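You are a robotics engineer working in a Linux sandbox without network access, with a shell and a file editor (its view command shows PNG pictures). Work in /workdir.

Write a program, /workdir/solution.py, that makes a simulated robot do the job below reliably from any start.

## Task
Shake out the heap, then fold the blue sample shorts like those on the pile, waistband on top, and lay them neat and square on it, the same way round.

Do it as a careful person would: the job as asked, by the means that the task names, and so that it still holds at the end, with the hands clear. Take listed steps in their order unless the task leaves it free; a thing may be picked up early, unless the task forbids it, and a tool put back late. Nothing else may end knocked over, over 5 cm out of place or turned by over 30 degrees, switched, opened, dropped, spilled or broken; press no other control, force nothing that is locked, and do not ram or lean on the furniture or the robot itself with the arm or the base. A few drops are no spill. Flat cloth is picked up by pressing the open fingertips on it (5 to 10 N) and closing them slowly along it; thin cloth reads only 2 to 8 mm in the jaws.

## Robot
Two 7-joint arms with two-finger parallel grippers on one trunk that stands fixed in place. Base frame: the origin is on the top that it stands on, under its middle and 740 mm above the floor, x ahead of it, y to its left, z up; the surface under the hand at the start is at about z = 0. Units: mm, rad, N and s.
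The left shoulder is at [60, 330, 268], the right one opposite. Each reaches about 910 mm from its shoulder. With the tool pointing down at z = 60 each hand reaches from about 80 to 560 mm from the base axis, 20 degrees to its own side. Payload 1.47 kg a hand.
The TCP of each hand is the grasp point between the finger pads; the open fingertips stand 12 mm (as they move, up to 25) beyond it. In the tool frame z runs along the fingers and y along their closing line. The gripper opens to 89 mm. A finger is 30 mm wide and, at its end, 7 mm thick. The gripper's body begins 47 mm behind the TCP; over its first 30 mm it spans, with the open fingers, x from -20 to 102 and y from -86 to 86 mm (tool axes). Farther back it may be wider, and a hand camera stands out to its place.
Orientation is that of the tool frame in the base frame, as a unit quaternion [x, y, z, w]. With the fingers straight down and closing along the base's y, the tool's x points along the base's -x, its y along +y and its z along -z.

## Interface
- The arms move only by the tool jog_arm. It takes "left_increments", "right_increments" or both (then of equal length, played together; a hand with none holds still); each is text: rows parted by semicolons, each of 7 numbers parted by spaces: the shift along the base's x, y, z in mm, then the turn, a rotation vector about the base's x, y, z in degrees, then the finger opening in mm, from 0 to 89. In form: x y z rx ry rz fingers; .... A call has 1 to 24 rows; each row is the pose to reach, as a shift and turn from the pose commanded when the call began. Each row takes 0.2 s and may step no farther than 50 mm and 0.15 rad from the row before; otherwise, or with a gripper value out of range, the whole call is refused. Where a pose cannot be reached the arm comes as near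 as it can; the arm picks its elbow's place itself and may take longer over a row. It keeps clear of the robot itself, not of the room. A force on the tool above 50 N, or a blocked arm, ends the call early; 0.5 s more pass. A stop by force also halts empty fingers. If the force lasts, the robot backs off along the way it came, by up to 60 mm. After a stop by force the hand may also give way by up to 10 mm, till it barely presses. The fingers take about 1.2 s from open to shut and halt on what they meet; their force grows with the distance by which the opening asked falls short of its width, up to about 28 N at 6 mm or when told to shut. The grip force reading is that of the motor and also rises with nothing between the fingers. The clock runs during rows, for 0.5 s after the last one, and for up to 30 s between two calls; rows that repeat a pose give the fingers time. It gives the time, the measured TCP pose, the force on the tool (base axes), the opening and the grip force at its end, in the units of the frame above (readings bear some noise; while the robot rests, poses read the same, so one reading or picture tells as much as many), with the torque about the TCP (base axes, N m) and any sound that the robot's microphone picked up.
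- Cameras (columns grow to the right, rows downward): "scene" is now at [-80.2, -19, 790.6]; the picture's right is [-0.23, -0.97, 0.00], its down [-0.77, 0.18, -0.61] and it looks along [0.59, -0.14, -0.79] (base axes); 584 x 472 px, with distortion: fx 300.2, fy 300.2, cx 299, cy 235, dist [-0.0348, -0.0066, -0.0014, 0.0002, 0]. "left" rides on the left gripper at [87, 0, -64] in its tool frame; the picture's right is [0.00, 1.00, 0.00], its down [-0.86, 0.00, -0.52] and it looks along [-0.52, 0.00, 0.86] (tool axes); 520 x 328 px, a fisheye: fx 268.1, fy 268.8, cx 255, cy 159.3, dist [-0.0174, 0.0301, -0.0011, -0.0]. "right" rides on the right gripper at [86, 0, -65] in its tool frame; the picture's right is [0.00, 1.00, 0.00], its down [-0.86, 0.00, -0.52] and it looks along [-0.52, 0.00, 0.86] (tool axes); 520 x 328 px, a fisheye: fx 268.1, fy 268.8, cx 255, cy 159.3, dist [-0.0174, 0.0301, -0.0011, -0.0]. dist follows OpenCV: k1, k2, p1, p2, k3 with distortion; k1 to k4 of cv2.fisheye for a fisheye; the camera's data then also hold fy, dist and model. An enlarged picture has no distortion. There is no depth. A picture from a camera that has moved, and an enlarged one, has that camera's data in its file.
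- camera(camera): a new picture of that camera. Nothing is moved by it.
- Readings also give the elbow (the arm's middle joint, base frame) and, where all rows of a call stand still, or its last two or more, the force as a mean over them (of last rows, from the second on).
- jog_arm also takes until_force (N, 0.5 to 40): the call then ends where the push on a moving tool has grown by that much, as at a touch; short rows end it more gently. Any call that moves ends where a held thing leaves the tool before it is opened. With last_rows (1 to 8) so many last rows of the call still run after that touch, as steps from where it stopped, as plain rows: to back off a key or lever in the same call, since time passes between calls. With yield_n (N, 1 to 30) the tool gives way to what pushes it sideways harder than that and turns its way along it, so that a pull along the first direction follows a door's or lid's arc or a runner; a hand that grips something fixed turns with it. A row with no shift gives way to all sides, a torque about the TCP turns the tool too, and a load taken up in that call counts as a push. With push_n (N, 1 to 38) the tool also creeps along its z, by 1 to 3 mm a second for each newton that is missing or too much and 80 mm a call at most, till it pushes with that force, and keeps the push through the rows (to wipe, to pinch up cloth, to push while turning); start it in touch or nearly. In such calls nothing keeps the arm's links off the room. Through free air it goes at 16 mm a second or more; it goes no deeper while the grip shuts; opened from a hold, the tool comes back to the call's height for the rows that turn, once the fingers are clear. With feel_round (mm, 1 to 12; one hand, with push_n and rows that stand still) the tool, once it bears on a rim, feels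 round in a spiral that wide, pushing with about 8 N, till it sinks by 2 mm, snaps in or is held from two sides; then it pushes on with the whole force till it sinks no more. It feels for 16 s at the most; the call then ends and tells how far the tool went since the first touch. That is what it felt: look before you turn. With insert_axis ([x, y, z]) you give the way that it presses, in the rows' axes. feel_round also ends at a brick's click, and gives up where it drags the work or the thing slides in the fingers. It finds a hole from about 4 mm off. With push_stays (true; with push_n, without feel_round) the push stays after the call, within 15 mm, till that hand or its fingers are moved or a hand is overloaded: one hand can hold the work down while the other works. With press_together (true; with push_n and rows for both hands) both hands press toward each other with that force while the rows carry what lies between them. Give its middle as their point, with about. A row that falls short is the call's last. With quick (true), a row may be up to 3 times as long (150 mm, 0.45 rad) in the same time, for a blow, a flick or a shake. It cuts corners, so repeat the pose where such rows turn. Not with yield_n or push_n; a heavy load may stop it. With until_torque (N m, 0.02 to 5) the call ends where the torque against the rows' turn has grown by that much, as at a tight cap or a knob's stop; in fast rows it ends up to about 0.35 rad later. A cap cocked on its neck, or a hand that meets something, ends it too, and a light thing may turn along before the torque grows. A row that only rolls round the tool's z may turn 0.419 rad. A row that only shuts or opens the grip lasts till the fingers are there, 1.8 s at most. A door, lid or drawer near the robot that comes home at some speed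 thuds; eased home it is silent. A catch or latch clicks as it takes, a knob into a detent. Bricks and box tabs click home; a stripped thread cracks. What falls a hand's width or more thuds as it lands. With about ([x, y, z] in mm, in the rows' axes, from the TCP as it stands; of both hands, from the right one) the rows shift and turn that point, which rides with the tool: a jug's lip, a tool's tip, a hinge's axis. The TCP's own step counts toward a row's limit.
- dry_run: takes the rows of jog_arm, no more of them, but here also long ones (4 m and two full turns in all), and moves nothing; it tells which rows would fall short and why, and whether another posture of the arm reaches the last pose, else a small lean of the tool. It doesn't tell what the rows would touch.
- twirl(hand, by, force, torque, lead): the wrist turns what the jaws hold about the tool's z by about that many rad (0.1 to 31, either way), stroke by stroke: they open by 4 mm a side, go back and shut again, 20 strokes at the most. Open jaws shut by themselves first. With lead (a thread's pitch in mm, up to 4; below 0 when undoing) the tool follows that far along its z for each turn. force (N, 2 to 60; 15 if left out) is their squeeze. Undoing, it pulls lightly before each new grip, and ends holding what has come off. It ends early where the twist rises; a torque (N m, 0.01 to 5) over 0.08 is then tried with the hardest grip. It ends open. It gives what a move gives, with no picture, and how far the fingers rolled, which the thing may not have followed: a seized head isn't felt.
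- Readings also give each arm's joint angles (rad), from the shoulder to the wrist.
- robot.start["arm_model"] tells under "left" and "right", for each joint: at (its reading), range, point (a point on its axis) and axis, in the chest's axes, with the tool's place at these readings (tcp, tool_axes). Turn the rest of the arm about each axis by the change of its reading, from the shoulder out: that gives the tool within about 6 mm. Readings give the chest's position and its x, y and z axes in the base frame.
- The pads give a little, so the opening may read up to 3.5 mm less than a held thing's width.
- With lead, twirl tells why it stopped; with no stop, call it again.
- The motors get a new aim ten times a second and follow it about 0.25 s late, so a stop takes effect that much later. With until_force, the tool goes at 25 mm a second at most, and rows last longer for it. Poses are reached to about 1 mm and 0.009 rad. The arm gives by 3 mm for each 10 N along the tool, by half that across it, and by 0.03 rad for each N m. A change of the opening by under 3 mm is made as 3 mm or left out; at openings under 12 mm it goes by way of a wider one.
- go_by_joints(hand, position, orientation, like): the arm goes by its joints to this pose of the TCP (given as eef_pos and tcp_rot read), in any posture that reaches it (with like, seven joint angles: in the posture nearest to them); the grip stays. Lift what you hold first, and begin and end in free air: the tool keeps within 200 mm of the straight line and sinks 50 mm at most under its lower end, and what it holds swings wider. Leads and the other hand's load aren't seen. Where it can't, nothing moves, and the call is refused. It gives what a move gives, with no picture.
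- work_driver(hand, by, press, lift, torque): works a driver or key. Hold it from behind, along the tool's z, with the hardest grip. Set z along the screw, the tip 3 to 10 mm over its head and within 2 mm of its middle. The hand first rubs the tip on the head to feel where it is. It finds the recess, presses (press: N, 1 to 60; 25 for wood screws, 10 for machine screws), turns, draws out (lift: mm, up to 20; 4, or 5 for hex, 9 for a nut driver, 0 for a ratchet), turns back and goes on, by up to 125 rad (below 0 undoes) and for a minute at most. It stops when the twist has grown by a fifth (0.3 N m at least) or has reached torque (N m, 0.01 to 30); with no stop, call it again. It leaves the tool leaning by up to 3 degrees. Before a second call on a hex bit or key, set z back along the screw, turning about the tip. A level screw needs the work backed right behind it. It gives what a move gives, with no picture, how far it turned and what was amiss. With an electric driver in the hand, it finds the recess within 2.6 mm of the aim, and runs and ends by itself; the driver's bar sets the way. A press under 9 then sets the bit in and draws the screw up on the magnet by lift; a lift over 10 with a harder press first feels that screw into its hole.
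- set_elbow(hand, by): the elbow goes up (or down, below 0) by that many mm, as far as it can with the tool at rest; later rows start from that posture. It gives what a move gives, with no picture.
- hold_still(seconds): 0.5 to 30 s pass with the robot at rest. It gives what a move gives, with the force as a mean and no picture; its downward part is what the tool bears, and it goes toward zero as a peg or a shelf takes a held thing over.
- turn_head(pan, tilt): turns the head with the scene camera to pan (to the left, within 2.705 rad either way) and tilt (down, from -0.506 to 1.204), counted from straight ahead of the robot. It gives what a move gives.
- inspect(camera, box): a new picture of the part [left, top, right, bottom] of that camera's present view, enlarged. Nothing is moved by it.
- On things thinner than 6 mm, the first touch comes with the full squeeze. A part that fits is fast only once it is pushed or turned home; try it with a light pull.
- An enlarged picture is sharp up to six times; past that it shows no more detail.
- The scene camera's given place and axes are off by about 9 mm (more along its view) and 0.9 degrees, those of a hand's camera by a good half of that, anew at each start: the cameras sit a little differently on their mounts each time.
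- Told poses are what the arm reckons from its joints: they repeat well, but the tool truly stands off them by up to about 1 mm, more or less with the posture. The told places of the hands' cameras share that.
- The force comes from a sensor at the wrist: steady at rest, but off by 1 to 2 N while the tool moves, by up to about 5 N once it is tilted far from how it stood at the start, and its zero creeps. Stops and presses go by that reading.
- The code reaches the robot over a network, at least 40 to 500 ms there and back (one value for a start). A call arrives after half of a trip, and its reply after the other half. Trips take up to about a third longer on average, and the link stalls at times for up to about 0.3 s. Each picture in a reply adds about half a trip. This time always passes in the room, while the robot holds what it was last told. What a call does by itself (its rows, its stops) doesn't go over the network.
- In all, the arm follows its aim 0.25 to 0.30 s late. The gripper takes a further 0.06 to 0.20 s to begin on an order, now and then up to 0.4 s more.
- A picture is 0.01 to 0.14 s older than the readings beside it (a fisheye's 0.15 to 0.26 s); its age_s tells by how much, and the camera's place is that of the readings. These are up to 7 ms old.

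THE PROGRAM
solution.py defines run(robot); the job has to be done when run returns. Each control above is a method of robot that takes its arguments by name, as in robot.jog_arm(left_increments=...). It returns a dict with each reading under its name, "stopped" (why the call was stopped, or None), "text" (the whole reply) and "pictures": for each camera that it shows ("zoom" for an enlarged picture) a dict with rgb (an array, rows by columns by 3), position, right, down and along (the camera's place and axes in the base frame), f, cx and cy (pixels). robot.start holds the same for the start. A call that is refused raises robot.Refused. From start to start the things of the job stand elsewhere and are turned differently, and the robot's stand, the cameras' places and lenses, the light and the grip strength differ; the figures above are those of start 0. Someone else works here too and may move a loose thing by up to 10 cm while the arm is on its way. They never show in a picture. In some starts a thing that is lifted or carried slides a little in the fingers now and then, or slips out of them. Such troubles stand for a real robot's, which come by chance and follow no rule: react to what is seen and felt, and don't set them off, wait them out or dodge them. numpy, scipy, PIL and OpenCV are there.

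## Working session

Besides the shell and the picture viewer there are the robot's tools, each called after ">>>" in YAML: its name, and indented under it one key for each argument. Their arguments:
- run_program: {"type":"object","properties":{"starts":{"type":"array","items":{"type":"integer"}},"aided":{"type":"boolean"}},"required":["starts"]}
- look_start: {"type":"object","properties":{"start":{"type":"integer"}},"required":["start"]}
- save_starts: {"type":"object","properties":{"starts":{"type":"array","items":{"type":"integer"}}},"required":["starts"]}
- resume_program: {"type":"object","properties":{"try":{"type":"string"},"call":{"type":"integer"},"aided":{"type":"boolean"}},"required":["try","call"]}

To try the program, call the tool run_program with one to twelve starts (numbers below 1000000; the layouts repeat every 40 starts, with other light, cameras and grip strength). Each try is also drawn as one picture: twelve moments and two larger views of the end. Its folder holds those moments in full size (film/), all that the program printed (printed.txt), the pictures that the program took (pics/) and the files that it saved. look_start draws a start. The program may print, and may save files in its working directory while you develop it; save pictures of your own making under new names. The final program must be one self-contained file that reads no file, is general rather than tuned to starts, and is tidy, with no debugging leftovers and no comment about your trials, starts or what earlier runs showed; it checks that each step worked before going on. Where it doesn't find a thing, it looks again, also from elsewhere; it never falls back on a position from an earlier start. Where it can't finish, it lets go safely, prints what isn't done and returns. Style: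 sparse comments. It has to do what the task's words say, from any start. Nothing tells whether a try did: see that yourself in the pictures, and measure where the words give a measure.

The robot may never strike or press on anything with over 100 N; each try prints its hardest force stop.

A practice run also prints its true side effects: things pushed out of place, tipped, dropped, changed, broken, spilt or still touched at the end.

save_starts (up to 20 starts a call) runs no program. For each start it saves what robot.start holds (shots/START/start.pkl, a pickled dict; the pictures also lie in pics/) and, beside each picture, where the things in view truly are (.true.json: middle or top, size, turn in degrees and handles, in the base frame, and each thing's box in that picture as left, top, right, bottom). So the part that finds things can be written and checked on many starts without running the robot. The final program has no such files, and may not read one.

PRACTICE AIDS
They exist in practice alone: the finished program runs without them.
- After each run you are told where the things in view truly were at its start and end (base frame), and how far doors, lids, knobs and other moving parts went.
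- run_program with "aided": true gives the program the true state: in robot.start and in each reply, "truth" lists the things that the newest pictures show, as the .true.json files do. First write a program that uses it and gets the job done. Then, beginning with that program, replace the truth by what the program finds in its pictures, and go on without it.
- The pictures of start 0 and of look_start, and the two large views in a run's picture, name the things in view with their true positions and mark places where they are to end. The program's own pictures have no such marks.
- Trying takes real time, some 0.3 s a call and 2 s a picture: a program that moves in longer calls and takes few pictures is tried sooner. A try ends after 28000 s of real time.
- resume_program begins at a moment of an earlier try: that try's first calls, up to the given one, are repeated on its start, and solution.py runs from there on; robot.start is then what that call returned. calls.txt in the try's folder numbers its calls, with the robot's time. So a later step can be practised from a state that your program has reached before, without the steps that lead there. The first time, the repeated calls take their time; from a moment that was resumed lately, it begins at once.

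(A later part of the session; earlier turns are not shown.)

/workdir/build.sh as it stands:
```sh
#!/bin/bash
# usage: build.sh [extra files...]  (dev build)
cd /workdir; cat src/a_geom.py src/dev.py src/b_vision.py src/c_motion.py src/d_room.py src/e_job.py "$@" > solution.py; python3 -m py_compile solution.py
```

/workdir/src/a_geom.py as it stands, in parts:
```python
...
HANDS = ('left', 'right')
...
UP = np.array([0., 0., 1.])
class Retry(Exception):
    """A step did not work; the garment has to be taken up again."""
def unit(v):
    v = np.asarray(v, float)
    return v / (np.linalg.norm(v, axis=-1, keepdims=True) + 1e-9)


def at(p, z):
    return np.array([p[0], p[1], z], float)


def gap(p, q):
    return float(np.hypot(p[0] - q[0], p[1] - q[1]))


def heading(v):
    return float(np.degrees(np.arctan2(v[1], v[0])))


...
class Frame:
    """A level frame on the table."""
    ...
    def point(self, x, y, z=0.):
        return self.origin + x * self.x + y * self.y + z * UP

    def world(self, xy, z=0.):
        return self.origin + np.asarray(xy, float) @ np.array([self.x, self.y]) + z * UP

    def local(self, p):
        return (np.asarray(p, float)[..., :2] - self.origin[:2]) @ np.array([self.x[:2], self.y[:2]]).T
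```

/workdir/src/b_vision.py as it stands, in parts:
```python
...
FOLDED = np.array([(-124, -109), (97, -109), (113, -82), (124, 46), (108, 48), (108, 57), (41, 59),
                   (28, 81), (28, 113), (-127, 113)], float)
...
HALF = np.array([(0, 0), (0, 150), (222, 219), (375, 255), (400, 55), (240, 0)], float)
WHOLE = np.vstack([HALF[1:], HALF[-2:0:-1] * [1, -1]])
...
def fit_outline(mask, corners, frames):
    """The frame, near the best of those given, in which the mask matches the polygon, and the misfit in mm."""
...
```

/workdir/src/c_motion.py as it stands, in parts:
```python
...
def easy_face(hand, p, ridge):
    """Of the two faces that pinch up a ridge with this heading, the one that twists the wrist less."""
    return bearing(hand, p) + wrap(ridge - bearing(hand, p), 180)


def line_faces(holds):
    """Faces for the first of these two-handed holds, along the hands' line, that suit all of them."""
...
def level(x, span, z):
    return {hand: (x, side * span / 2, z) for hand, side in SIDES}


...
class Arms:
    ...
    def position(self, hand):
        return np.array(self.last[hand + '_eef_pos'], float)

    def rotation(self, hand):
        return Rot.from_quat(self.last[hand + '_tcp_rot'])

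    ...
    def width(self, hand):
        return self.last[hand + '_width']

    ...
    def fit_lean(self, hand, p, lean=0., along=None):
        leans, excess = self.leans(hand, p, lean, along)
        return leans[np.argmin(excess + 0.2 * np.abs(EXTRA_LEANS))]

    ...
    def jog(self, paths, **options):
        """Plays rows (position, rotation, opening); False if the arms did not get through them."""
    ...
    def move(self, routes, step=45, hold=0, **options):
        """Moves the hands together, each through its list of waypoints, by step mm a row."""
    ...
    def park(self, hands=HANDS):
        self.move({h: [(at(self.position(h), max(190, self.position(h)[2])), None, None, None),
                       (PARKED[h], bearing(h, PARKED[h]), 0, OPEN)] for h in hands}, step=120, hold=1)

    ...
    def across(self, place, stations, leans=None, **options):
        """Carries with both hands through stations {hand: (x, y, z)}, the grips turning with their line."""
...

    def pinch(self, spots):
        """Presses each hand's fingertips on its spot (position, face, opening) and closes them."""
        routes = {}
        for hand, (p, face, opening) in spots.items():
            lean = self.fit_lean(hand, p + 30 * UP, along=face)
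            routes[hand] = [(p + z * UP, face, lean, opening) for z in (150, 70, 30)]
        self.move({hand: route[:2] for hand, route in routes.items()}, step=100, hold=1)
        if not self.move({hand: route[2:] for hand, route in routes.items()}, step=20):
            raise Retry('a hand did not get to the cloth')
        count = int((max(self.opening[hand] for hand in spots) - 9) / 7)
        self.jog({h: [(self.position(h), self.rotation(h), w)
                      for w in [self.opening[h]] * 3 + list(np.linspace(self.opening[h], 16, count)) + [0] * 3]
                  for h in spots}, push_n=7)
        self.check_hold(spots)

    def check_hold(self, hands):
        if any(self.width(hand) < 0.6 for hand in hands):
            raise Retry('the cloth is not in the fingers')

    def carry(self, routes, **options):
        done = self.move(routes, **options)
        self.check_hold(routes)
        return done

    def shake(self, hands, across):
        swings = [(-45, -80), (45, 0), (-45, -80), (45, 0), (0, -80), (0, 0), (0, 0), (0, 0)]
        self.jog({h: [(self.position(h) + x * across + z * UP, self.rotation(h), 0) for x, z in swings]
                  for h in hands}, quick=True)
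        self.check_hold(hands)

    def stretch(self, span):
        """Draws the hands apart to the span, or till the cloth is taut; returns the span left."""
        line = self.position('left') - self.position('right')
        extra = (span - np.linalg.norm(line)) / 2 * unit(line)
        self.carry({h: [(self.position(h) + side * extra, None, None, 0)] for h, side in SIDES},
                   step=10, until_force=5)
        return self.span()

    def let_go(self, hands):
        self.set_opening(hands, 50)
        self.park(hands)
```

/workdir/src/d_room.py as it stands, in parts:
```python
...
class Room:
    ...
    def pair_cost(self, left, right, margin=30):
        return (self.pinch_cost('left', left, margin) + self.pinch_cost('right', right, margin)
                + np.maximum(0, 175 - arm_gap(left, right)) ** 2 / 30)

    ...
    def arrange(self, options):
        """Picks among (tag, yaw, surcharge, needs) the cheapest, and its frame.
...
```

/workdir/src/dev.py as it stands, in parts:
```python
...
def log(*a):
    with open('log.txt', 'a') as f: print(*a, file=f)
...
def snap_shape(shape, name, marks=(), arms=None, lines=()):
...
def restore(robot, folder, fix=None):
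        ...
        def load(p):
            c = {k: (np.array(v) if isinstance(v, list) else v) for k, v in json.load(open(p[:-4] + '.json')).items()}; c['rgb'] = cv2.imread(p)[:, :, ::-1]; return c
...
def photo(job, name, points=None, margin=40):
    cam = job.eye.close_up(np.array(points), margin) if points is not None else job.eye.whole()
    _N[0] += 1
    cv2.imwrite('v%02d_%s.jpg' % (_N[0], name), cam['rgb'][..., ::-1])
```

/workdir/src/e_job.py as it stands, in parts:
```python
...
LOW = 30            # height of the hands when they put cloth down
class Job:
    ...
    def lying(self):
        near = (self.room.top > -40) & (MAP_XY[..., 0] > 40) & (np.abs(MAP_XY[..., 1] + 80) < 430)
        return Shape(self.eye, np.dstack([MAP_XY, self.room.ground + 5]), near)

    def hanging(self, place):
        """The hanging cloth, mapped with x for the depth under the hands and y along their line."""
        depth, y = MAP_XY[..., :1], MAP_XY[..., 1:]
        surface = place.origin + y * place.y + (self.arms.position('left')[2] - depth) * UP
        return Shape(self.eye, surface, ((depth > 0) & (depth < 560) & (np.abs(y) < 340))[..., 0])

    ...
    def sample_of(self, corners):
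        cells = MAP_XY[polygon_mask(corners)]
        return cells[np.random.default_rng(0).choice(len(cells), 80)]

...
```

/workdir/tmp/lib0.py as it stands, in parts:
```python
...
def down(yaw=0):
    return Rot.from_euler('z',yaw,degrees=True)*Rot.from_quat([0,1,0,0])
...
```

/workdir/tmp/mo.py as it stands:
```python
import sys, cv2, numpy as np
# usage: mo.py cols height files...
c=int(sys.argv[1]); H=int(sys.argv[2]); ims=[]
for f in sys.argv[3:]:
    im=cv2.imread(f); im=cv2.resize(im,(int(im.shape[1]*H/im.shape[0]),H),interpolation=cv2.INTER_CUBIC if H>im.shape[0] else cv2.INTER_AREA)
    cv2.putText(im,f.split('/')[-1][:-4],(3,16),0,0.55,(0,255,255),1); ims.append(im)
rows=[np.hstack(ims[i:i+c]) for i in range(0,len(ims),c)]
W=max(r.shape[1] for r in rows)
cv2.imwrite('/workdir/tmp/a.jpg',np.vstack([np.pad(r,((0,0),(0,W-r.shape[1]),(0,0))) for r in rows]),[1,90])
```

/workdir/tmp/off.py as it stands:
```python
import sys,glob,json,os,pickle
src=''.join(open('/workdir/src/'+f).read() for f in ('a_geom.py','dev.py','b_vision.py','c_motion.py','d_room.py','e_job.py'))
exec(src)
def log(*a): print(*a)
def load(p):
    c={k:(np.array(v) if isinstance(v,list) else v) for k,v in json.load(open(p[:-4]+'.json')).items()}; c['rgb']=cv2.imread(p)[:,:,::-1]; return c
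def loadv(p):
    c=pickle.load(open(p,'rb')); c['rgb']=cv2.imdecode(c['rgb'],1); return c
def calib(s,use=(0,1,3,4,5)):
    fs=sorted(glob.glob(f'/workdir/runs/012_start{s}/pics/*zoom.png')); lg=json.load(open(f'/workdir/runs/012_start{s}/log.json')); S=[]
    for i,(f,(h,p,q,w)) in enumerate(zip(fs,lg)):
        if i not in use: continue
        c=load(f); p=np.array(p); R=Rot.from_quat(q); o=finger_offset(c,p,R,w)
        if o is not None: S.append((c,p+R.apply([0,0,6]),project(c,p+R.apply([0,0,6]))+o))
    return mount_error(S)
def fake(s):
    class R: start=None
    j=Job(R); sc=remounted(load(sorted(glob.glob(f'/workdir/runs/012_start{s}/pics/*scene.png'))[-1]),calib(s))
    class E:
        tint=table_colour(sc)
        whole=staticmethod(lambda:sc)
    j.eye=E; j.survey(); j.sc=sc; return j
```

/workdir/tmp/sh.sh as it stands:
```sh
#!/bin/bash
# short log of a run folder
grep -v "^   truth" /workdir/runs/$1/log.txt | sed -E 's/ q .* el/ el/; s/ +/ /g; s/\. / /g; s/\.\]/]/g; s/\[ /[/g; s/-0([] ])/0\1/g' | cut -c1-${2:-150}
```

View /workdir/runs/021_start0/v01_flat.jpg

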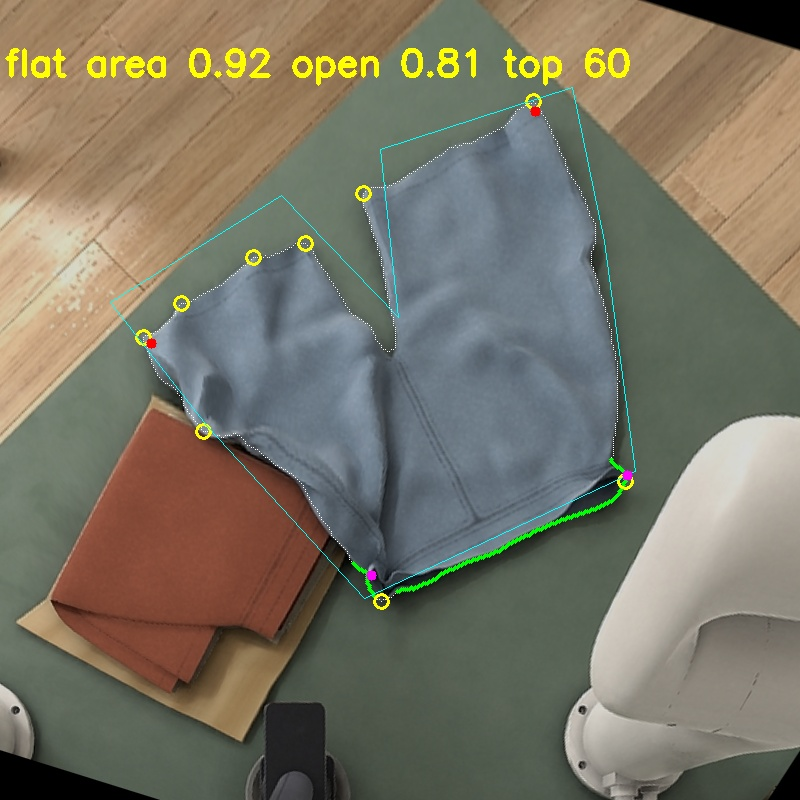

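```bash
cd /workdir; cat >> src/e_job.py <<'E'

    def halve(self, waist, legs, opening):
        """Lifts the open shorts by their middle line, so that the halves hang together, and lays them down."""
        arms = self.arms
        span, sideways = gap(waist, legs), np.array([-0.14, 0.99])
        ends = np.array([25., 10.]), np.array([25., 10.]) + span * np.array([0.99, 0.14])
        options = []
        for hands, yaws in ((HANDS, range(-120, -19, 10)), (HANDS[::-1], range(20, 121, 10))):
            stations = [{h: (*(end + d * sideways), z) for h, end in zip(hands, ends)} for d, z in ((270, 260), (40, LOW + 5), (0, LOW))]
            first = self.room.pair_cost(*(waist, legs)[::1 if hands == HANDS else -1])
            needs = dict(cloth=self.sample_of(HALF), grips=[(FOLD, 200), (FOLD, 18)], holds=stations)
            options += [((hands, stations), yaw, first, needs) for yaw in yaws]
        (hands, stations), frame = self.room.arrange(options)
        spots = dict(zip(hands, map(self.on_ground, (waist, legs))))
        faces = line_faces([spots] + [{h: frame.point(*station[h]) for h in HANDS} for station in stations])
        arms.pinch({h: (spots[h], faces[h], w) for h, w in zip(hands, (44, opening))})
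        arms.carry({h: [(at(arms.position(h), 330), None, None, 0)] for h in HANDS}, step=45)
        arms.across(frame, [{h: (x, y, 380) for h, (x, y, _) in stations[0].items()}], step=45)
        line = unit(arms.position('left') - arms.position('right'))
        place = Frame((arms.position('left') + arms.position('right')) / 2, heading(line) - 90)
        snap_shape(self.hanging(place), 'mid', [], arms)  # DEV
        stretched = arms.stretch(380)
        arms.across(place, [level(0, stretched - 6, 380)])
        arms.shake(HANDS, place.x)
        snap_shape(self.hanging(place), 'mid', [], arms)  # DEV
        extra = (stretched - 6 - span) * np.array([0.99, 0.14, 0])
        stations = [{hands[0]: s[hands[0]], hands[1]: s[hands[1]] + extra} for s in stations]
        arms.across(frame, stations[:1], step=45, hold=5)
        arms.across(frame, stations[1:], step=25)
        arms.let_go(HANDS)
        return frame
E
sed -i 's/^LOW = 30 .*/&\nFOLD = 222          # from the waistband to the crosswise fold/' src/e_job.py
cat > tmp/x2.py <<'E'


def run(robot):
    job = restore(robot, '021_start0'); arms = job.arms
    frame = Frame((265, -200), 25)
    frame = job.halve(frame.point(22, -5), frame.point(325, 15), 89)
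    shape = job.lying()
    snap_shape(shape, 'half', shape.edge[shape.corners], lines=[frame.world(HALF)])
    log(frame.local(shape.edge[shape.corners]))
E
./build.sh tmp/x2.py
```

```text
(no output)
```

>>> resume_program:
  try: "021_start0"
  call: 63
  aided: true

```text
start 0: the program crashed; ended at 104 s after 1 calls; force stops 0; side effects: none; picture: runs/022_start0/film.png
truly, at the start (base frame, mm): blue sample shorts middle [486.0, -188.0, 32.0], its own corners (two of the hem, then the upper outer ends) [[429.0, -188.0, 1.0], [538.0, -258.0, 2.0], [548.0, -199.0, 2.0], [459.0, -96.0, 1.0]], the middle of its top edge [565.0, -115.0, 4.0], 23% lying open; folded shorts middle [239.0, 113.0, 30.0], turned 153.0 degrees; folded shorts middle [242.0, 105.0, 14.0], turned 151.0 degrees; sample board middle [241.0, 107.0, 3.0], turned 152.0 degrees; graded nest leaflet middle [541.0, -827.0, 120.0], turned 135.0 degrees
truly, at the end (base frame, mm): blue sample shorts middle [406.0, -120.0, 9.0], its own corners (two of the hem, then the upper outer ends) [[457.0, 148.0, 6.0], [678.0, -235.0, 16.0], [315.0, -320.0, 24.0], [212.0, -69.0, 39.0]], the middle of its top edge [246.0, -195.0, 9.0], 81% lying open
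Traceback (most recent call last):
  File "solution.py", line 901, in run
    frame = job.halve(frame.point(22, -5), frame.point(325, 15), 89)
  File "solution.py", line 874, in halve
    first = self.room.pair_cost(*(waist, legs)[::1 if hands == HANDS else -1])
  File "solution.py", line 711, in pair_cost
    + np.maximum(0, 175 - arm_gap(left, right)) ** 2 / 30)
                          ~~~~~~~^^^^^^^^^^^^^
  File "solution.py", line 678, in arm_gap
    arms = [p[..., None, :] + np.array([0, 70, 140, 210])[:, None] * unit(SHOULDER[hand][:2] - p)[..., None, :]
                                                                          ~~~~~~~~~~~~~~~~~~~^~~
ValueError: operands could not be broadcast together with shapes (2,) (3,)
```

```bash
cd /workdir; tmp/sh.sh 022_start0; cat runs/022_start0/printed.txt; python3 tmp/mo.py 3 600 runs/022_start0/v*.jpg
```

```text
table [812 -160 0] 135.0 790.5453813665604 pile [238 112 0] 152.02379503691094 1.390011689242433
Traceback (most recent call last):
  File "solution.py", line 901, in run
    frame = job.halve(frame.point(22, -5), frame.point(325, 15), 89)
  File "solution.py", line 874, in halve
    first = self.room.pair_cost(*(waist, legs)[::1 if hands == HANDS else -1])
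  File "solution.py", line 711, in pair_cost
    + np.maximum(0, 175 - arm_gap(left, right)) ** 2 / 30)
                          ~~~~~~~^^^^^^^^^^^^^
  File "solution.py", line 678, in arm_gap
    arms = [p[..., None, :] + np.array([0, 70, 140, 210])[:, None] * unit(SHOULDER[hand][:2] - p)[..., None, :]
                                                                          ~~~~~~~~~~~~~~~~~~~^~~
ValueError: operands could not be broadcast together with shapes (2,) (3,) [ WARN:0@0.006] global loadsave.cpp:275 findDecoder imread_('runs/022_start0/v*.jpg'): can't open/read file: check file path/integrity
Traceback (most recent call last):
  File "/workdir/tmp/mo.py", line 5, in <module>
    im=cv2.imread(f); im=cv2.resize(im,(int(im.shape[1]*H/im.shape[0]),H),interpolation=cv2.INTER_CUBIC if H>im.shape[0] else cv2.INTER_AREA)
                                            ^^^^^^^^
AttributeError: 'NoneType' object has no attribute 'shape'
```

View /workdir/tmp/a.jpg

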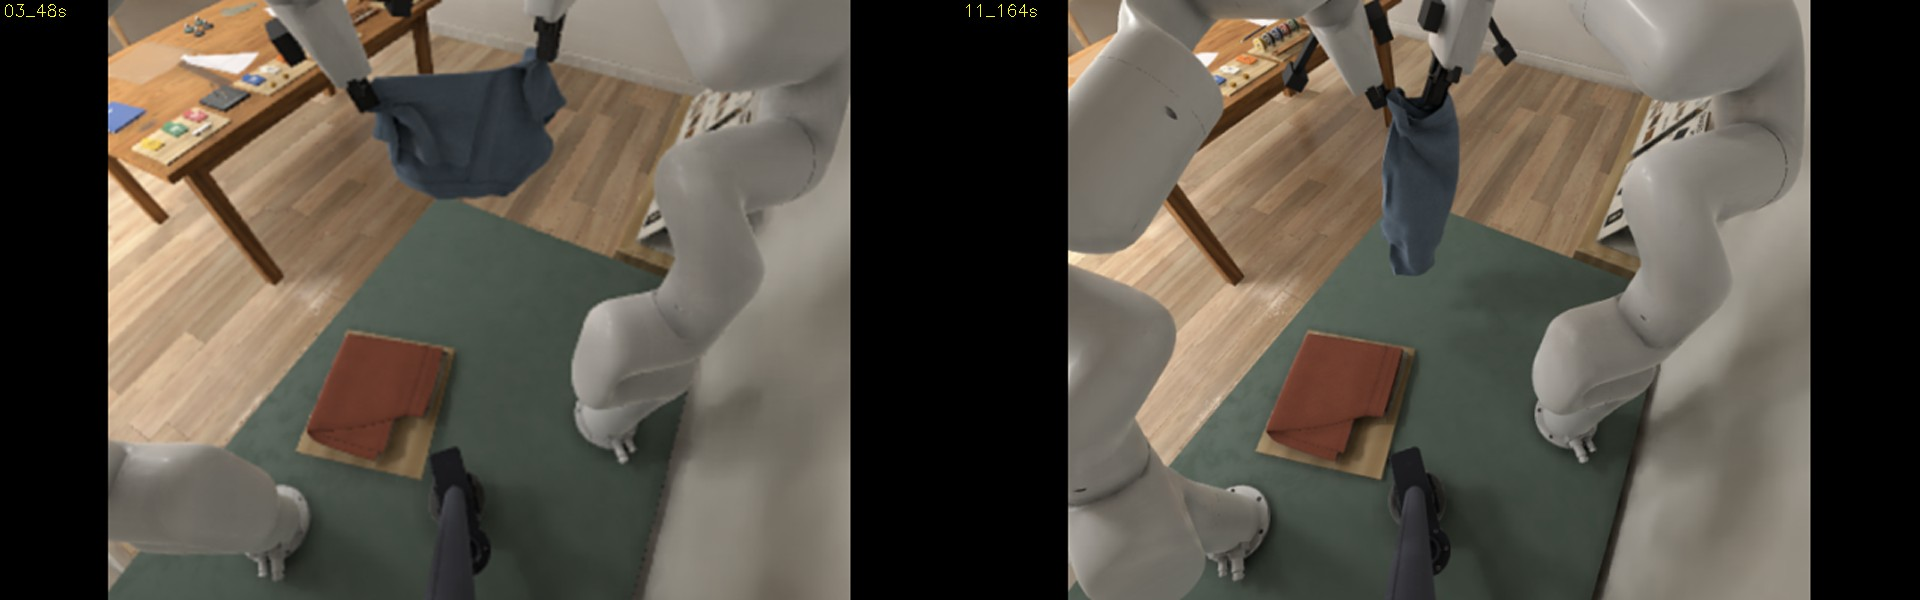

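```bash
cd /workdir; sed -i 's/first = self.room.pair_cost(\*(waist, legs)\[/first = self.room.pair_cost(*(waist[:2], legs[:2])[/' src/e_job.py; ./build.sh tmp/x2.py; cat > tmp/v.sh <<'E'
#!/bin/bash
# log and montage of the newest run (or the one named)
cd /workdir; r=${1:-$(ls runs | tail -1)}; echo $r; tmp/sh.sh $r 130; cat runs/$r/printed.txt; rm -f tmp/a.jpg; python3 tmp/mo.py ${2:-3} ${3:-560} runs/$r/v*.jpg
E
chmod +x tmp/v.sh
```

```text
(no output)
```

>>> resume_program:
  try: "021_start0"
  call: 63
  aided: true

```text
start 0: the program ran to its end; ended at 140 s after 20 calls; force stops 0; side effects: none; picture: runs/023_start0/film.png
truly, at the start (base frame, mm): blue sample shorts middle [486.0, -188.0, 32.0], its own corners (two of the hem, then the upper outer ends) [[429.0, -188.0, 1.0], [538.0, -258.0, 2.0], [548.0, -199.0, 2.0], [459.0, -96.0, 1.0]], the middle of its top edge [565.0, -115.0, 4.0], 23% lying open; folded shorts middle [239.0, 113.0, 30.0], turned 153.0 degrees; folded shorts middle [242.0, 105.0, 14.0], turned 151.0 degrees; sample board middle [241.0, 107.0, 3.0], turned 152.0 degrees; graded nest leaflet middle [541.0, -827.0, 120.0], turned 135.0 degrees
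truly, at the end (base frame, mm): blue sample shorts middle [398.0, -98.0, 10.0], its own corners (two of the hem, then the upper outer ends) [[425.0, 103.0, 3.0], [537.0, 74.0, 2.0], [251.0, -182.0, 4.0], [216.0, -151.0, 18.0]], the middle of its top edge [297.0, -272.0, 18.0], 54% lying open
```

```bash
cd /workdir; tmp/v.sh
```

```text
023_start0
table [812 -160 0] 135.0 790.5453813665604 pile [238 112 0] 152.02379503691094 1.390011689242433
arrange 9 ((' [310 -275 0] 20.0
twists [68, 37]
r t107.2 [287 -195 70] err [0 0 1] face 29 [-16 -9] F [0 0 0] w 44.1 g 0.0 el-150 11s
l t107.2 [553 -49 70] err [0 0 1] face 29 [0 0] F [1 0 0] w 88.9 g 0.0 el-685 11s
r t108.4 [287 -195 30] err [0 0 -1] face 29 [-5 -3] F [0 0 0] w 44.1 g 0.1 el-147 14s
l t108.4 [553 -49 30] err [0 0 -1] face 28 [0 0] F [0 0 -1] w 88.9 g 0.1 el-690 14s
r t120.0 [287 -195 29] err [2 1 -1] face 29 [-5 -3] F [1 -1 7] w 6.6 g 11.3 el-149 91s
l t120.0 [553 -49 29] err [2 -2 -2] face 29 [1 0] F [1 0 7] w 3.1 g 4.1 el-690 91s
l t122.2 [555 -51 330] err [-4 1 -8] face 29 [2 -2] F [-2 -1 -2] w 2.3 g 27.7 el-660 106s
r t122.2 [289 -195 330] err [-2 0 -3] face 29 [-33 -19] F [2 1 -1] w 5.9 g 9.3 el-147 106s
l t123.7 [471 124 380] err [1 1 0] face 28 [0 0] F [-1 0 -2] w 2.3 g 27.4 el-612 114s
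r t123.7 [203 -19 380] err [0 0 0] face 28 [-9 -18] F [1 0 -1] w 5.9 g 9.3 el-139 114s
l t125.5 [505 143 380] err [-28 -16 1] face 28 [0 0] F [-2 -2 -1] w 2.3 g 27.7 el-616 123s
r t125.5 [170 -37 380] err [26 14 1] face 28 [-9 -19] F [3 2 -1] w 5.9 g 9.1 el-137 123s
 ["stopped in row 2 (right hand): the force on the tool changed by as much as was asked; the commanded pose now lies on the row's 
l t126.3 [475 127 380] err [1 1 1] face 28 [0 0] F [-1 0 -1] w 2.3 g 27.5 el-615 126s
r t126.3 [200 -21 380] err [-1 0 0] face 28 [-8 -18] F [1 1 -1] w 5.9 g 8.3 el-135 126s
l t128.6 [476 128 381] err [-1 0 0] face 28 [0 0] F [-1 0 -1] w 2.3 g 27.9 el-614 147s
r t128.6 [199 -21 380] err [1 0 0] face 28 [-8 -18] F [1 1 -1] w 5.1 g 27.7 el-136 147s
l t131.2 [479 128 260] err [1 0 0] face 28 [0 0] F [0 0 -1] w 2.3 g 28.4 el-615 175s
r t131.2 [203 -19 260] err [0 0 0] face 28 [-8 -18] F [1 1 0] w 5.1 g 27.5 el-133 175s
l t134.7 [606 -110 30] err [0 -1 1] face 28 [2 -1] F [0 1 2] w 2.3 g 28.4 el-664 243s
r t134.7 [330 -257 30] err [0 0 2] face 28 [-3 -1] F [-1 2 4] w 5.1 g 28.0 el-150 243s
l t137.1 [606 -111 31] err [0 1 -1] face 28 [2 -2] F [0 0 0] w 49.5 g 0.1 el-664 294s
r t137.1 [330 -257 32] err [0 0 0] face 28 [-3 -1] F [0 0 0] w 49.5 g 0.1 el-150 294s
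l t139.4 [450 420 380] err [0 0 0] face 13 [0 0] F [0 0 0] w 88.9 g 0.0 el-587 311s
r t139.4 [640 -440 380] err [-1 0 -2] face -11 [3 -1] F [0 0 0] w 88.9 g 0.1 el-233 311s
[[2 -17]
 [370 52]
 [330 262]
 [236 326]
 [-40 148]]
```

View /workdir/tmp/a.jpg

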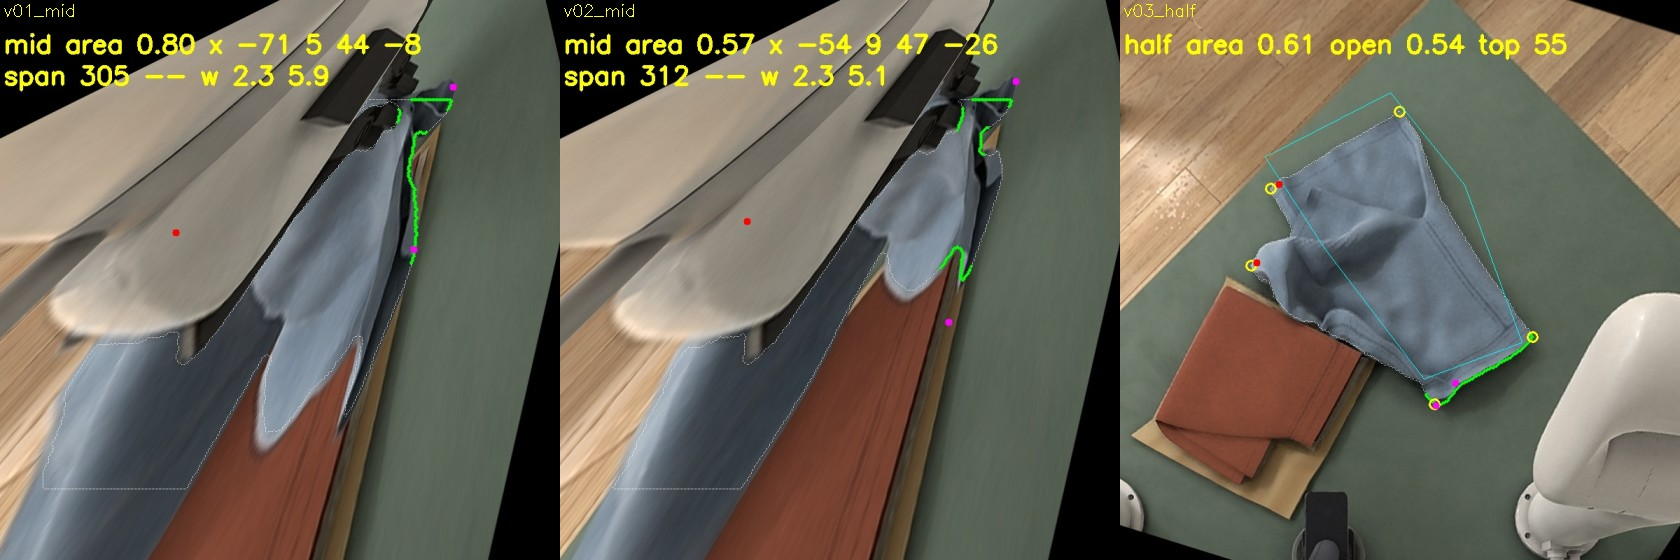

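```bash
cd /workdir; cat tmp/wb.py; ls runs/015_*/v*.pkl | wc -l; python3 - <<'E'
import pickle,cv2,numpy as np
d=pickle.load(open('runs/021_start0/v01_flat.pkl','rb'))
for i,t in enumerate(d['tiles']):
    im=cv2.imdecode(t['rgb'],1)[...,::-1]; print(im.shape,t['f']); cv2.imwrite(f'tmp/o/t{i}.png',im)
E
python3 tmp/mo.py 2 700 tmp/o/t[0-3].png
```

```text
exec(open('/workdir/tmp/off.py').read())
def tint_of(f):
    d=os.path.dirname(f); sc=load(sorted(glob.glob(d+'/pics/*scene.png'))[0]); return table_colour(sc)
def band_map(cams, mask, z=8, res=0.8):
    pts=MAP_XY[mask]; low=pts.min(0)-20; high=pts.max(0)+20
    grid=np.stack(np.mgrid[low[0]:high[0]:res, low[1]:high[1]:res],-1)
    P=np.dstack([grid,np.full(grid.shape[:2],z)])
    g=np.log(sample(cams[0],cams[0]['rgb'].sum(-1)+10,P,10))
    inside=lookup(depth_map(mask),grid)>3
    g=g.astype(np.float32)
    best=np.zeros(g.shape,np.float32); ang=np.zeros(g.shape,np.float32)
    n=int(14/res); kx,ky=np.mgrid[-n:n+1,-n:n+1]*res
    for a in range(0,180,10):
        d=way(a); u=kx*d[0]+ky*d[1]; v=-kx*d[1]+ky*d[0]
        k=np.exp(-v**2/2/6**2-u**2/2/1.0**2); k/=k.sum()
        s=cv2.filter2D(g,-1,k.astype(np.float32))
        def sh(im,o): 
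            return cv2.warpAffine(im,np.float32([[1,0,-o*d[1]/res],[0,1,-o*d[0]/res]]),im.shape[::-1],flags=cv2.INTER_LINEAR)
        def dip(w): return np.where(inside,np.minimum(sh(s,w),sh(s,-w))-s,0)*0.5+np.where(inside,(sh(s,w)+sh(s,-w))/2-s,0)*0.5
        thin=np.clip(dip(2.5),0,0.06)
        for sg in (1,-1):
            for sc in (0.7,0.85,1.0,1.15):
                m=np.minimum(np.minimum(sh(thin,sg*17*sc)*1.5,np.maximum(thin,sh(thin,sg*0.7))),np.maximum(sh(thin,-sg*5*sc),sh(thin,-sg*6*sc)))
                up=m>best; best[up]=m[up]; ang[up]=a+(0 if sg>0 else 180)
    return grid,g,best,ang
if __name__=='__main__':
    fs=['014_start1/v07_heap','014_start25/v04_tip','014_start13/v01_heap','014_start22/v01_heap','014_start39/v07_heap','014_start3/v02_tip','013_start0/v04_hems','013_start39/v04_hems']
    ims=[]
    for f in fs:
        f='/workdir/runs/'+f+'.pkl'; c=loadv(f); m=largest(from_above(c,colours(c,tint_of(f))[0],8))
        t=_time.time(); grid,g,b,a=band_map([c],m); print(_time.time()-t,b.max())
        hp=np.clip(128+(g-cv2.GaussianBlur(g,(0,0),4))*900,0,255).astype(np.uint8)
        im=cv2.cvtColor(hp,cv2.COLOR_GRAY2BGR); im[b>0.012]=(0,255,255); im[b>0.02]=(0,0,255)
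        im=im[::-1,::-1][:480,:480]; ims.append(np.pad(im,((0,480-im.shape[0]),(0,480-im.shape[1]),(0,0))))
    cv2.imwrite('/workdir/tmp/a.jpg',np.vstack([np.hstack(ims[:4]),np.hstack(ims[4:])]),[1,92])
67
(475, 584, 3) 2206.4
(475, 584, 3) 1928.9
(475, 584, 3) 1823.6
(475, 584, 3) 1819.3
```

View /workdir/tmp/a.jpg

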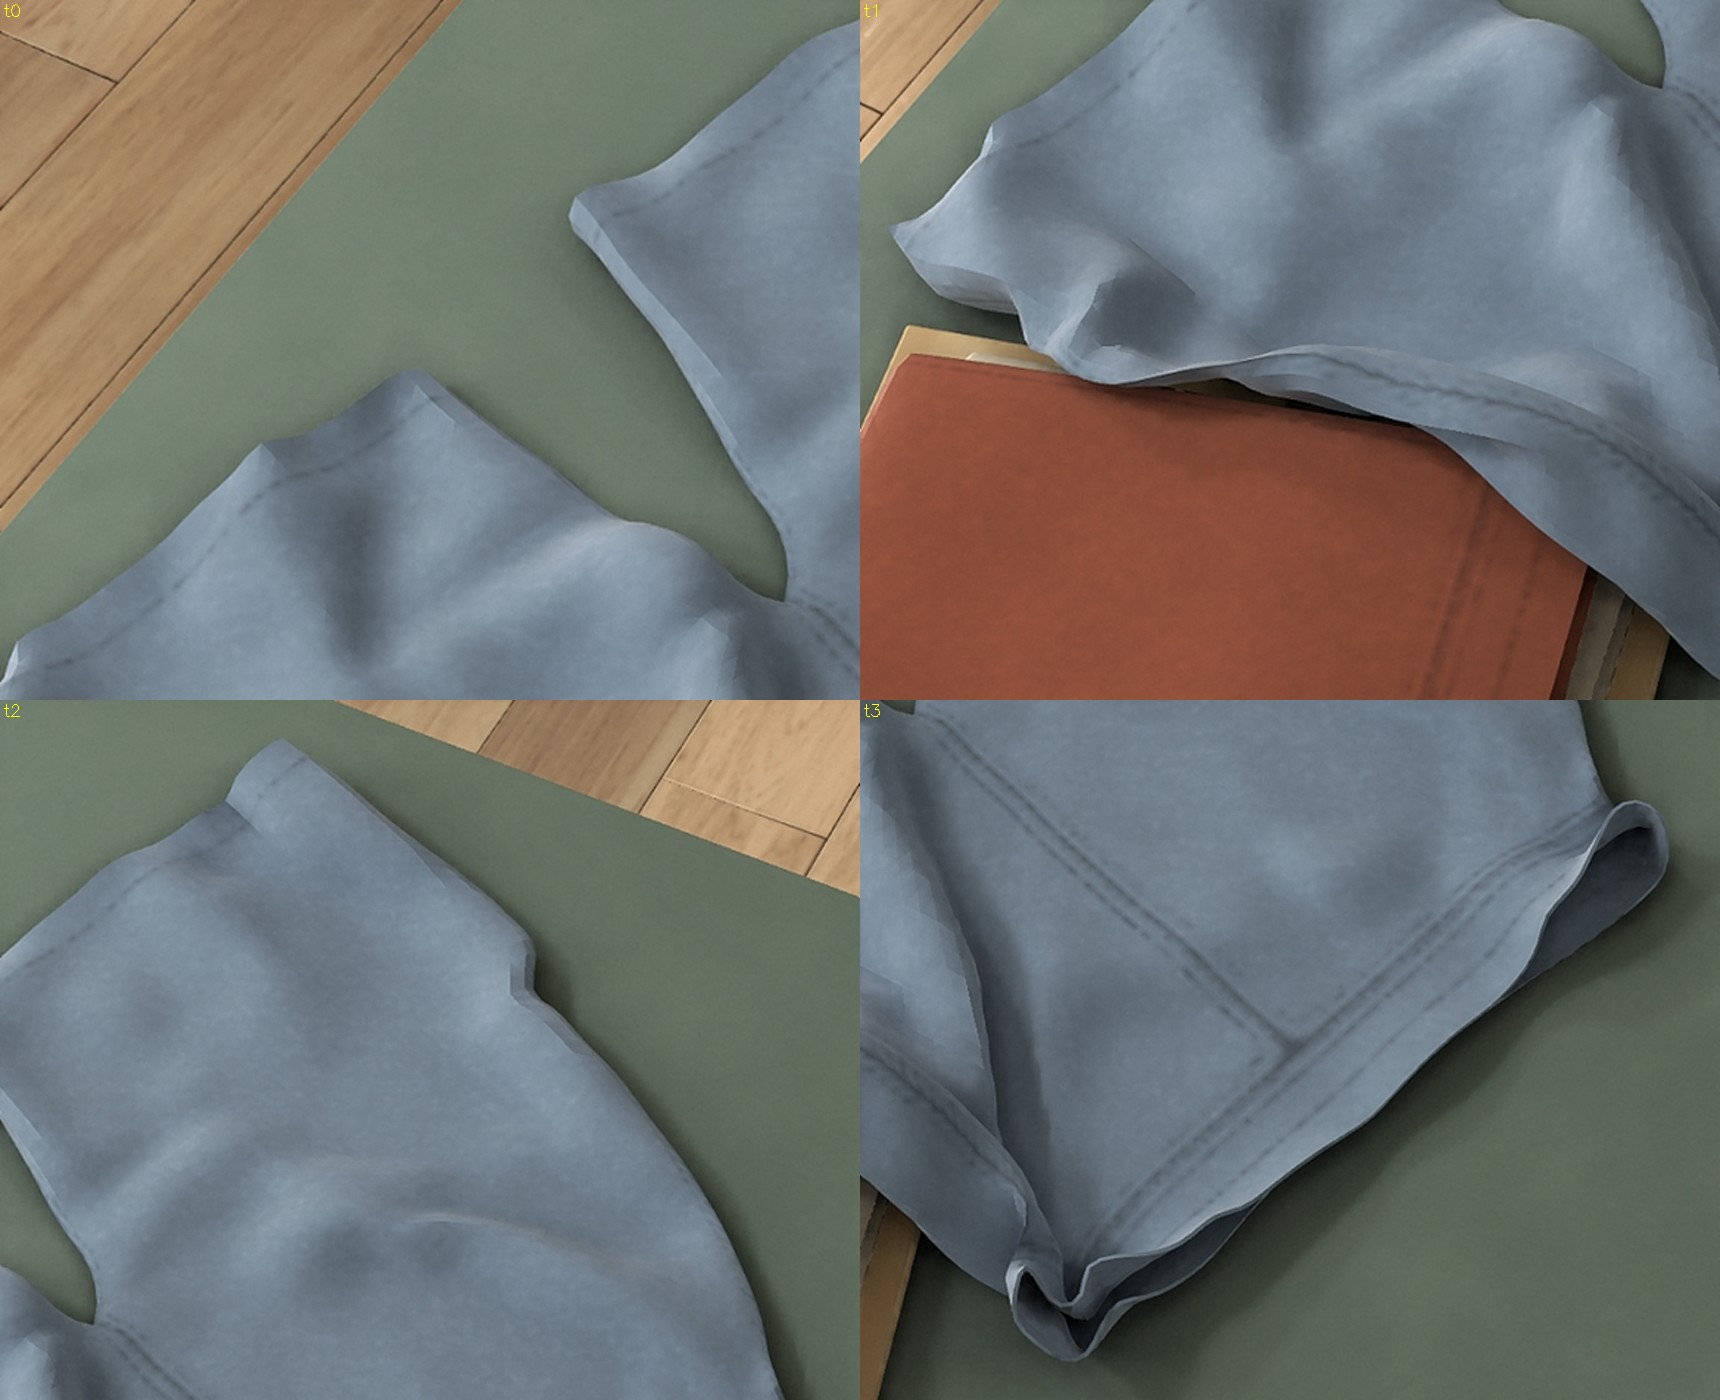

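```bash
cd /workdir; python3 - <<'E'
s=open('src/c_motion.py').read()
old=s[s.index('    def pinch(self'):s.index('    def check_hold')]
new='''    def come_down(self, spots):
        """Brings each hand's fingertips just over its spot (position, face, opening)."""
        routes = {}
        for hand, (p, face, opening) in spots.items():
            lean = self.fit_lean(hand, p + 30 * UP, along=face)
            routes[hand] = [(p + z * UP, face, lean, opening) for z in (150, 70, 30 if opening else 38)]
        if not (self.move({hand: route[:2] for hand, route in routes.items()}, step=100, hold=1)
                and self.move({hand: route[2:] for hand, route in routes.items()}, step=20)):
            raise Retry('a hand did not get to the cloth')

    def press(self, openings):
        self.jog({h: [(self.position(h), self.rotation(h), w) for w in rows] for h, rows in openings.items()}, push_n=7)

    def pinch(self, spots):
        """Presses the open fingertips on the cloth and closes them slowly along it."""
        self.come_down(spots)
        widest = max(self.opening[hand] for hand in spots)
        widths = np.array([widest] * 3 + list(np.arange(widest, 15, -7)) + [0] * 3)
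        self.press({hand: np.minimum(widths, self.opening[hand]) for hand in spots})
        self.check_hold(spots)
        loose = [hand for hand in spots if self.last[hand + '_grip_force'] < 15]
        if loose:
            self.press({hand: [self.width(hand) + 7, 0, 0] for hand in loose})
            self.check_hold(spots)

    def slide(self, hand, p, face, shift):
        """Presses the shut fingers on the cloth and draws it over the table."""
        self.come_down({hand: (p, face, 0)})
        steps = [0] * 4 + list(np.linspace(0, 1, 2 + int(np.linalg.norm(shift) / 12))) + [1]
        self.jog({hand: [(self.position(hand) + t * shift, self.rotation(hand), 0) for t in steps]}, push_n=5)
        self.park([hand])

'''
s=s.replace(old,new)
open('src/c_motion.py','w').write(s)
s=open('src/e_job.py').read()
s=s.replace("        snap_shape(self.hanging(place), 'mid', [], arms)  # DEV\n","")
s+='''
    def stack(self, hip, middle):
        """Lifts the halved shorts by the crosswise fold and draws them onto the pile, waistband on top."""
        arms, pile = self.arms, self.pile
        spots = dict(zip(HANDS, map(self.on_ground, (hip, middle))))
        span = gap(hip, middle)

        def station(y, z):
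            return {'left': (span - 108, y, z), 'right': (-108, y, z)}

        stations = [station(95, 270), station(0, 170), station(-95, 78)]
        leans = [40 * pile.y, 30 * pile.y, 15 * pile.y]
        faces = line_faces([spots] + [{h: pile.point(*s[h]) for h in HANDS} for s in stations])
        arms.pinch({h: (spots[h], faces[h], 44) for h in HANDS})
        arms.carry({h: [(at(arms.position(h), 320), None, None, 0)] for h in HANDS}, step=40)
        arms.across(pile, [station(-60, 340)], step=40, hold=3)
        place = Frame(pile.point(span / 2 - 108, -60), pile.yaw - 90)
        photo(self, 'fold', [place.point(0, y, z) for y in (-150, 150) for z in (100, 350)])  # DEV
        arms.shake(HANDS, place.x / 2)
        photo(self, 'fold', [place.point(0, y, z) for y in (-150, 150) for z in (100, 350)])  # DEV
        arms.across(pile, [station(95, 310), stations[0]], leans[:1] * 2, step=30, hold=5)
        arms.across(pile, stations[1:], leans[1:], step=20)
        arms.let_go(HANDS)
'''
open('src/e_job.py','w').write(s)
E
cat > tmp/x2.py <<'E'


def run(robot):
    job = restore(robot, '021_start0'); arms = job.arms
    frame = Frame((265, -200), 25)
    p = frame.point(322, 78)
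    arms.slide('left', p, easy_face('left', p, frame.yaw), 19 * frame.x - 60 * frame.y)
    shape = job.lying()
    snap_shape(shape, 'slid', shape.edge[shape.corners], lines=[frame.world(WHOLE)])
    frame = job.halve(frame.point(14, 16), frame.point(338, -14), 65)
    shape = job.lying()
    frame, misfit = fit_outline(shape.mask, HALF, [frame])
    local = frame.local(shape.edge)
    waist = np.median(local[(local[:, 0] < 60) & (np.abs(local[:, 1] - 75) < 50), 0])
    ys = local[np.abs(local[:, 0] - waist - FOLD) < 10, 1]
    hip, middle = frame.point(waist + FOLD, ys[ys > 100].mean() - 20), frame.point(waist + FOLD, ys[ys < 100].mean() + 18)
    log('misfit', misfit, waist, frame.local(np.array([hip, middle])))
    snap_shape(shape, 'half', [hip, middle], lines=[frame.world(HALF)])
    job.stack(hip, middle)
    snap_shape(job.lying(), 'end', [], lines=[job.pile.world(FOLDED)])
    photo(job, 'end', job.pile.world(FOLDED, 40), 25)
E
./build.sh tmp/x2.py
```

```text
(no output)
```

>>> resume_program:
  try: "021_start0"
  call: 63
  aided: true

```text
start 0: the program ran to its end; ended at 177 s after 40 calls; force stops 0; side effects: none; picture: runs/024_start0/film.png
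truly, at the start (base frame, mm): blue sample shorts middle [486.0, -188.0, 32.0], its own corners (two of the hem, then the upper outer ends) [[429.0, -188.0, 1.0], [538.0, -258.0, 2.0], [548.0, -199.0, 2.0], [459.0, -96.0, 1.0]], the middle of its top edge [565.0, -115.0, 4.0], 23% lying open; folded shorts middle [239.0, 113.0, 30.0], turned 153.0 degrees; folded shorts middle [242.0, 105.0, 14.0], turned 151.0 degrees; sample board middle [241.0, 107.0, 3.0], turned 152.0 degrees; graded nest leaflet middle [541.0, -827.0, 120.0], turned 135.0 degrees
truly, at the end (base frame, mm): blue sample shorts middle [250.0, 108.0, 49.0], its own corners (two of the hem, then the upper outer ends) [[133.0, 158.0, 42.0], [117.0, 110.0, 40.0], [166.0, 10.0, 18.0], [168.0, 17.0, 77.0]], the middle of its top edge [289.0, -56.0, 59.0], 32% lying open
```

```bash
cd /workdir; tmp/v.sh
```

```text
024_start0
table [812 -160 0] 135.0 790.5453813665604 pile [238 112 0] 152.02379503691094 1.390011689242433
l t106.3 [524 7 70] err [0 0 0] face 25 [0 0] F [1 1 0] w 0.0 g 22.7 el-689 33s
l t107.3 [524 7 38] err [0 0 1] face 25 [0 0] F [0 0 0] w 0.0 g 23.1 el-697 39s
l t110.2 [567 -40 39] err [0 0 -13] face 25 [0 0] F [-1 2 6] w 0.0 g 22.9 el-695 66s
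l t112.5 [450 420 380] err [-1 1 -3] face 13 [0 0] F [0 0 0] w 88.9 g 0.1 el-584 75s
arrange 10 ((' [310 -275 0] 20.0
twists [66, 37]
r t116.1 [271 -180 70] err [-1 -1 0] face 20 [-16 -9] F [0 0 0] w 44.1 g 0.0 el-143 85s
l t116.1 [577 -70 70] err [1 0 0] face 20 [0 0] F [0 0 0] w 64.7 g 0.0 el-686 85s
r t117.3 [271 -180 30] err [1 1 0] face 20 [-7 -3] F [0 0 0] w 44.1 g 0.1 el-147 87s
l t117.3 [577 -70 30] err [0 0 0] face 20 [0 0] F [1 0 0] w 64.7 g 0.1 el-688 87s
r t127.3 [272 -179 30] err [1 1 -1] face 20 [-6 -2] F [0 1 7] w 5.9 g 12.3 el-147 168s
l t127.3 [578 -70 30] err [1 -1 -1] face 20 [0 0] F [0 1 8] w 4.3 g 27.6 el-687 168s
r t129.0 [273 -178 30] err [0 0 0] face 20 [-7 -2] F [-1 1 8] w 5.1 g 28.0 el-149 197s
l t131.2 [579 -70 330] err [-5 -1 -7] face 20 [7 -5] F [-2 -1 -2] w 3.9 g 27.8 el-659 226s
r t131.2 [273 -178 330] err [-1 -1 -2] face 20 [-32 -21] F [3 1 0] w 5.1 g 28.0 el-143 226s
l t132.9 [490 134 380] err [2 2 1] face 28 [1 0] F [0 0 -1] w 3.9 g 28.1 el-623 243s
r t132.9 [203 -19 380] err [-1 0 0] face 28 [-9 -18] F [0 0 -1] w 5.1 g 28.4 el-140 243s
l t134.1 [515 148 381] err [-18 -12 0] face 28 [0 0] F [-2 -1 -1] w 3.9 g 27.9 el-624 255s
r t134.1 [180 -31 380] err [19 10 0] face 28 [-9 -19] F [2 1 0] w 5.1 g 28.1 el-138 255s
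 ["stopped in row 2 (right hand): the force on the tool changed by as much as was asked; the commanded pose now lies on the row's 
l t135.0 [493 137 380] err [0 1 1] face 28 [0 0] F [0 0 -2] w 3.9 g 27.4 el-624 263s
r t135.0 [201 -19 380] err [0 0 0] face 29 [-8 -18] F [0 1 -1] w 5.1 g 27.9 el-138 263s
l t137.3 [494 138 381] err [-1 -1 0] face 28 [0 0] F [-1 0 -2] w 3.9 g 28.3 el-624 294s
r t137.3 [201 -20 380] err [0 0 0] face 28 [-8 -18] F [1 1 -1] w 5.1 g 28.2 el-137 294s
l t139.5 [495 137 260] err [0 0 0] face 28 [0 0] F [0 0 -1] w 3.9 g 28.2 el-624 315s
r t139.5 [203 -19 260] err [0 0 0] face 28 [-8 -18] F [0 0 -1] w 5.1 g 27.7 el-133 315s
l t143.1 [622 -101 30] err [2 -1 6] face 28 [4 -3] F [-1 2 7] w 4.3 g 27.7 el-668 354s
r t143.1 [330 -257 30] err [1 0 3] face 28 [-3 -1] F [0 2 5] w 5.1 g 27.8 el-148 354s
l t146.2 [624 -102 36] err [1 -1 3] face 28 [4 -3] F [1 0 0] w 49.5 g 0.1 el-667 375s
r t146.2 [331 -257 33] err [0 -1 1] face 28 [-3 -1] F [0 0 0] w 49.9 g 0.1 el-147 375s
l t148.7 [450 420 380] err [-3 2 -8] face 13 [0 0] F [0 0 -1] w 88.5 g 0.1 el-585 382s
r t148.7 [640 -440 380] err [-1 0 -4] face -11 [3 0] F [0 1 0] w 88.9 g 0.0 el-236 382s
misfit 5.499936175713594 1.672363364037421 [[224 204]
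 [224 21]]
twists [48, 88]
l t151.2 [452 -11 70] err [0 0 0] face -70 [0 0] F [0 0 0] w 43.7 g 0.1 el-654 388s
r t151.2 [514 -184 70] err [-1 1 0] face -70 [0 0] F [0 0 0] w 43.3 g 0.0 el-250 388s
l t152.2 [452 -11 30] err [0 0 0] face -70 [0 0] F [0 0 0] w 43.7 g 0.0 el-660 393s
r t152.2 [514 -184 30] err [0 0 1] face -70 [0 0] F [-1 0 1] w 43.7 g 0.1 el-271 393s
l t157.5 [453 -11 30] err [2 -1 0] face -70 [1 0] F [1 1 7] w 8.6 g 26.9 el-659 436s
r t157.5 [514 -184 31] err [1 0 -3] face -70 [0 0] F [-2 0 7] w 9.0 g 25.6 el-272 436s
l t159.9 [455 -12 320] err [-2 1 -4] face -70 [0 0] F [1 0 -1] w 3.9 g 27.7 el-626 471s
r t159.9 [516 -184 320] err [-1 -1 -4] face -70 [0 0] F [0 1 -1] w 6.2 g 19.1 el-182 471s
l t162.8 [199 200 340] err [0 -1 0] face -28 [-3 3] F [1 0 -1] w 3.5 g 28.4 el-487 491s
r t162.8 [361 114 340] err [-1 0 -1] face -28 [0 0] F [-1 1 -1] w 5.9 g 18.7 el-253 491s
l t165.1 [199 199 340] err [1 1 0] face -28 [-3 3] F [1 0 -1] w 3.5 g 28.0 el-487 512s
r t165.1 [361 114 339] err [0 0 1] face -28 [0 0] F [0 0 -1] w 5.9 g 18.0 el-253 512s
l t168.3 [127 63 270] err [0 0 0] face -28 [-21 -25] F [2 0 -1] w 3.5 g 28.0 el-506 545s
r t168.3 [289 -23 270] err [0 0 0] face -28 [-19 -35] F [-1 1 -1] w 5.5 g 17.3 el-273 545s
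l t171.7 [216 231 78] err [1 -1 1] face -28 [-26 -2] F [2 -3 4] w 3.5 g 27.4 el-553 582s
r t171.7 [378 145 78] err [-1 1 0] face -28 [-7 -14] F [-3 1 2] w 6.2 g 19.7 el-374 582s
l t173.9 [217 230 79] err [1 0 1] face -28 [-26 -2] F [0 0 0] w 50.3 g 0.1 el-552 606s
r t173.9 [377 146 78] err [2 0 0] face -28 [-7 -14] F [0 0 0] w 50.3 g 0.0 el-375 606s
l t176.3 [450 420 380] err [-2 1 -2] face 13 [-1 1] F [1 0 -1] w 88.9 g 0.0 el-584 616s
r t176.3 [640 -440 380] err [0 -1 1] face -11 [3 0] F [0 0 0] w 88.9 g 0.0 el-235 616s
```

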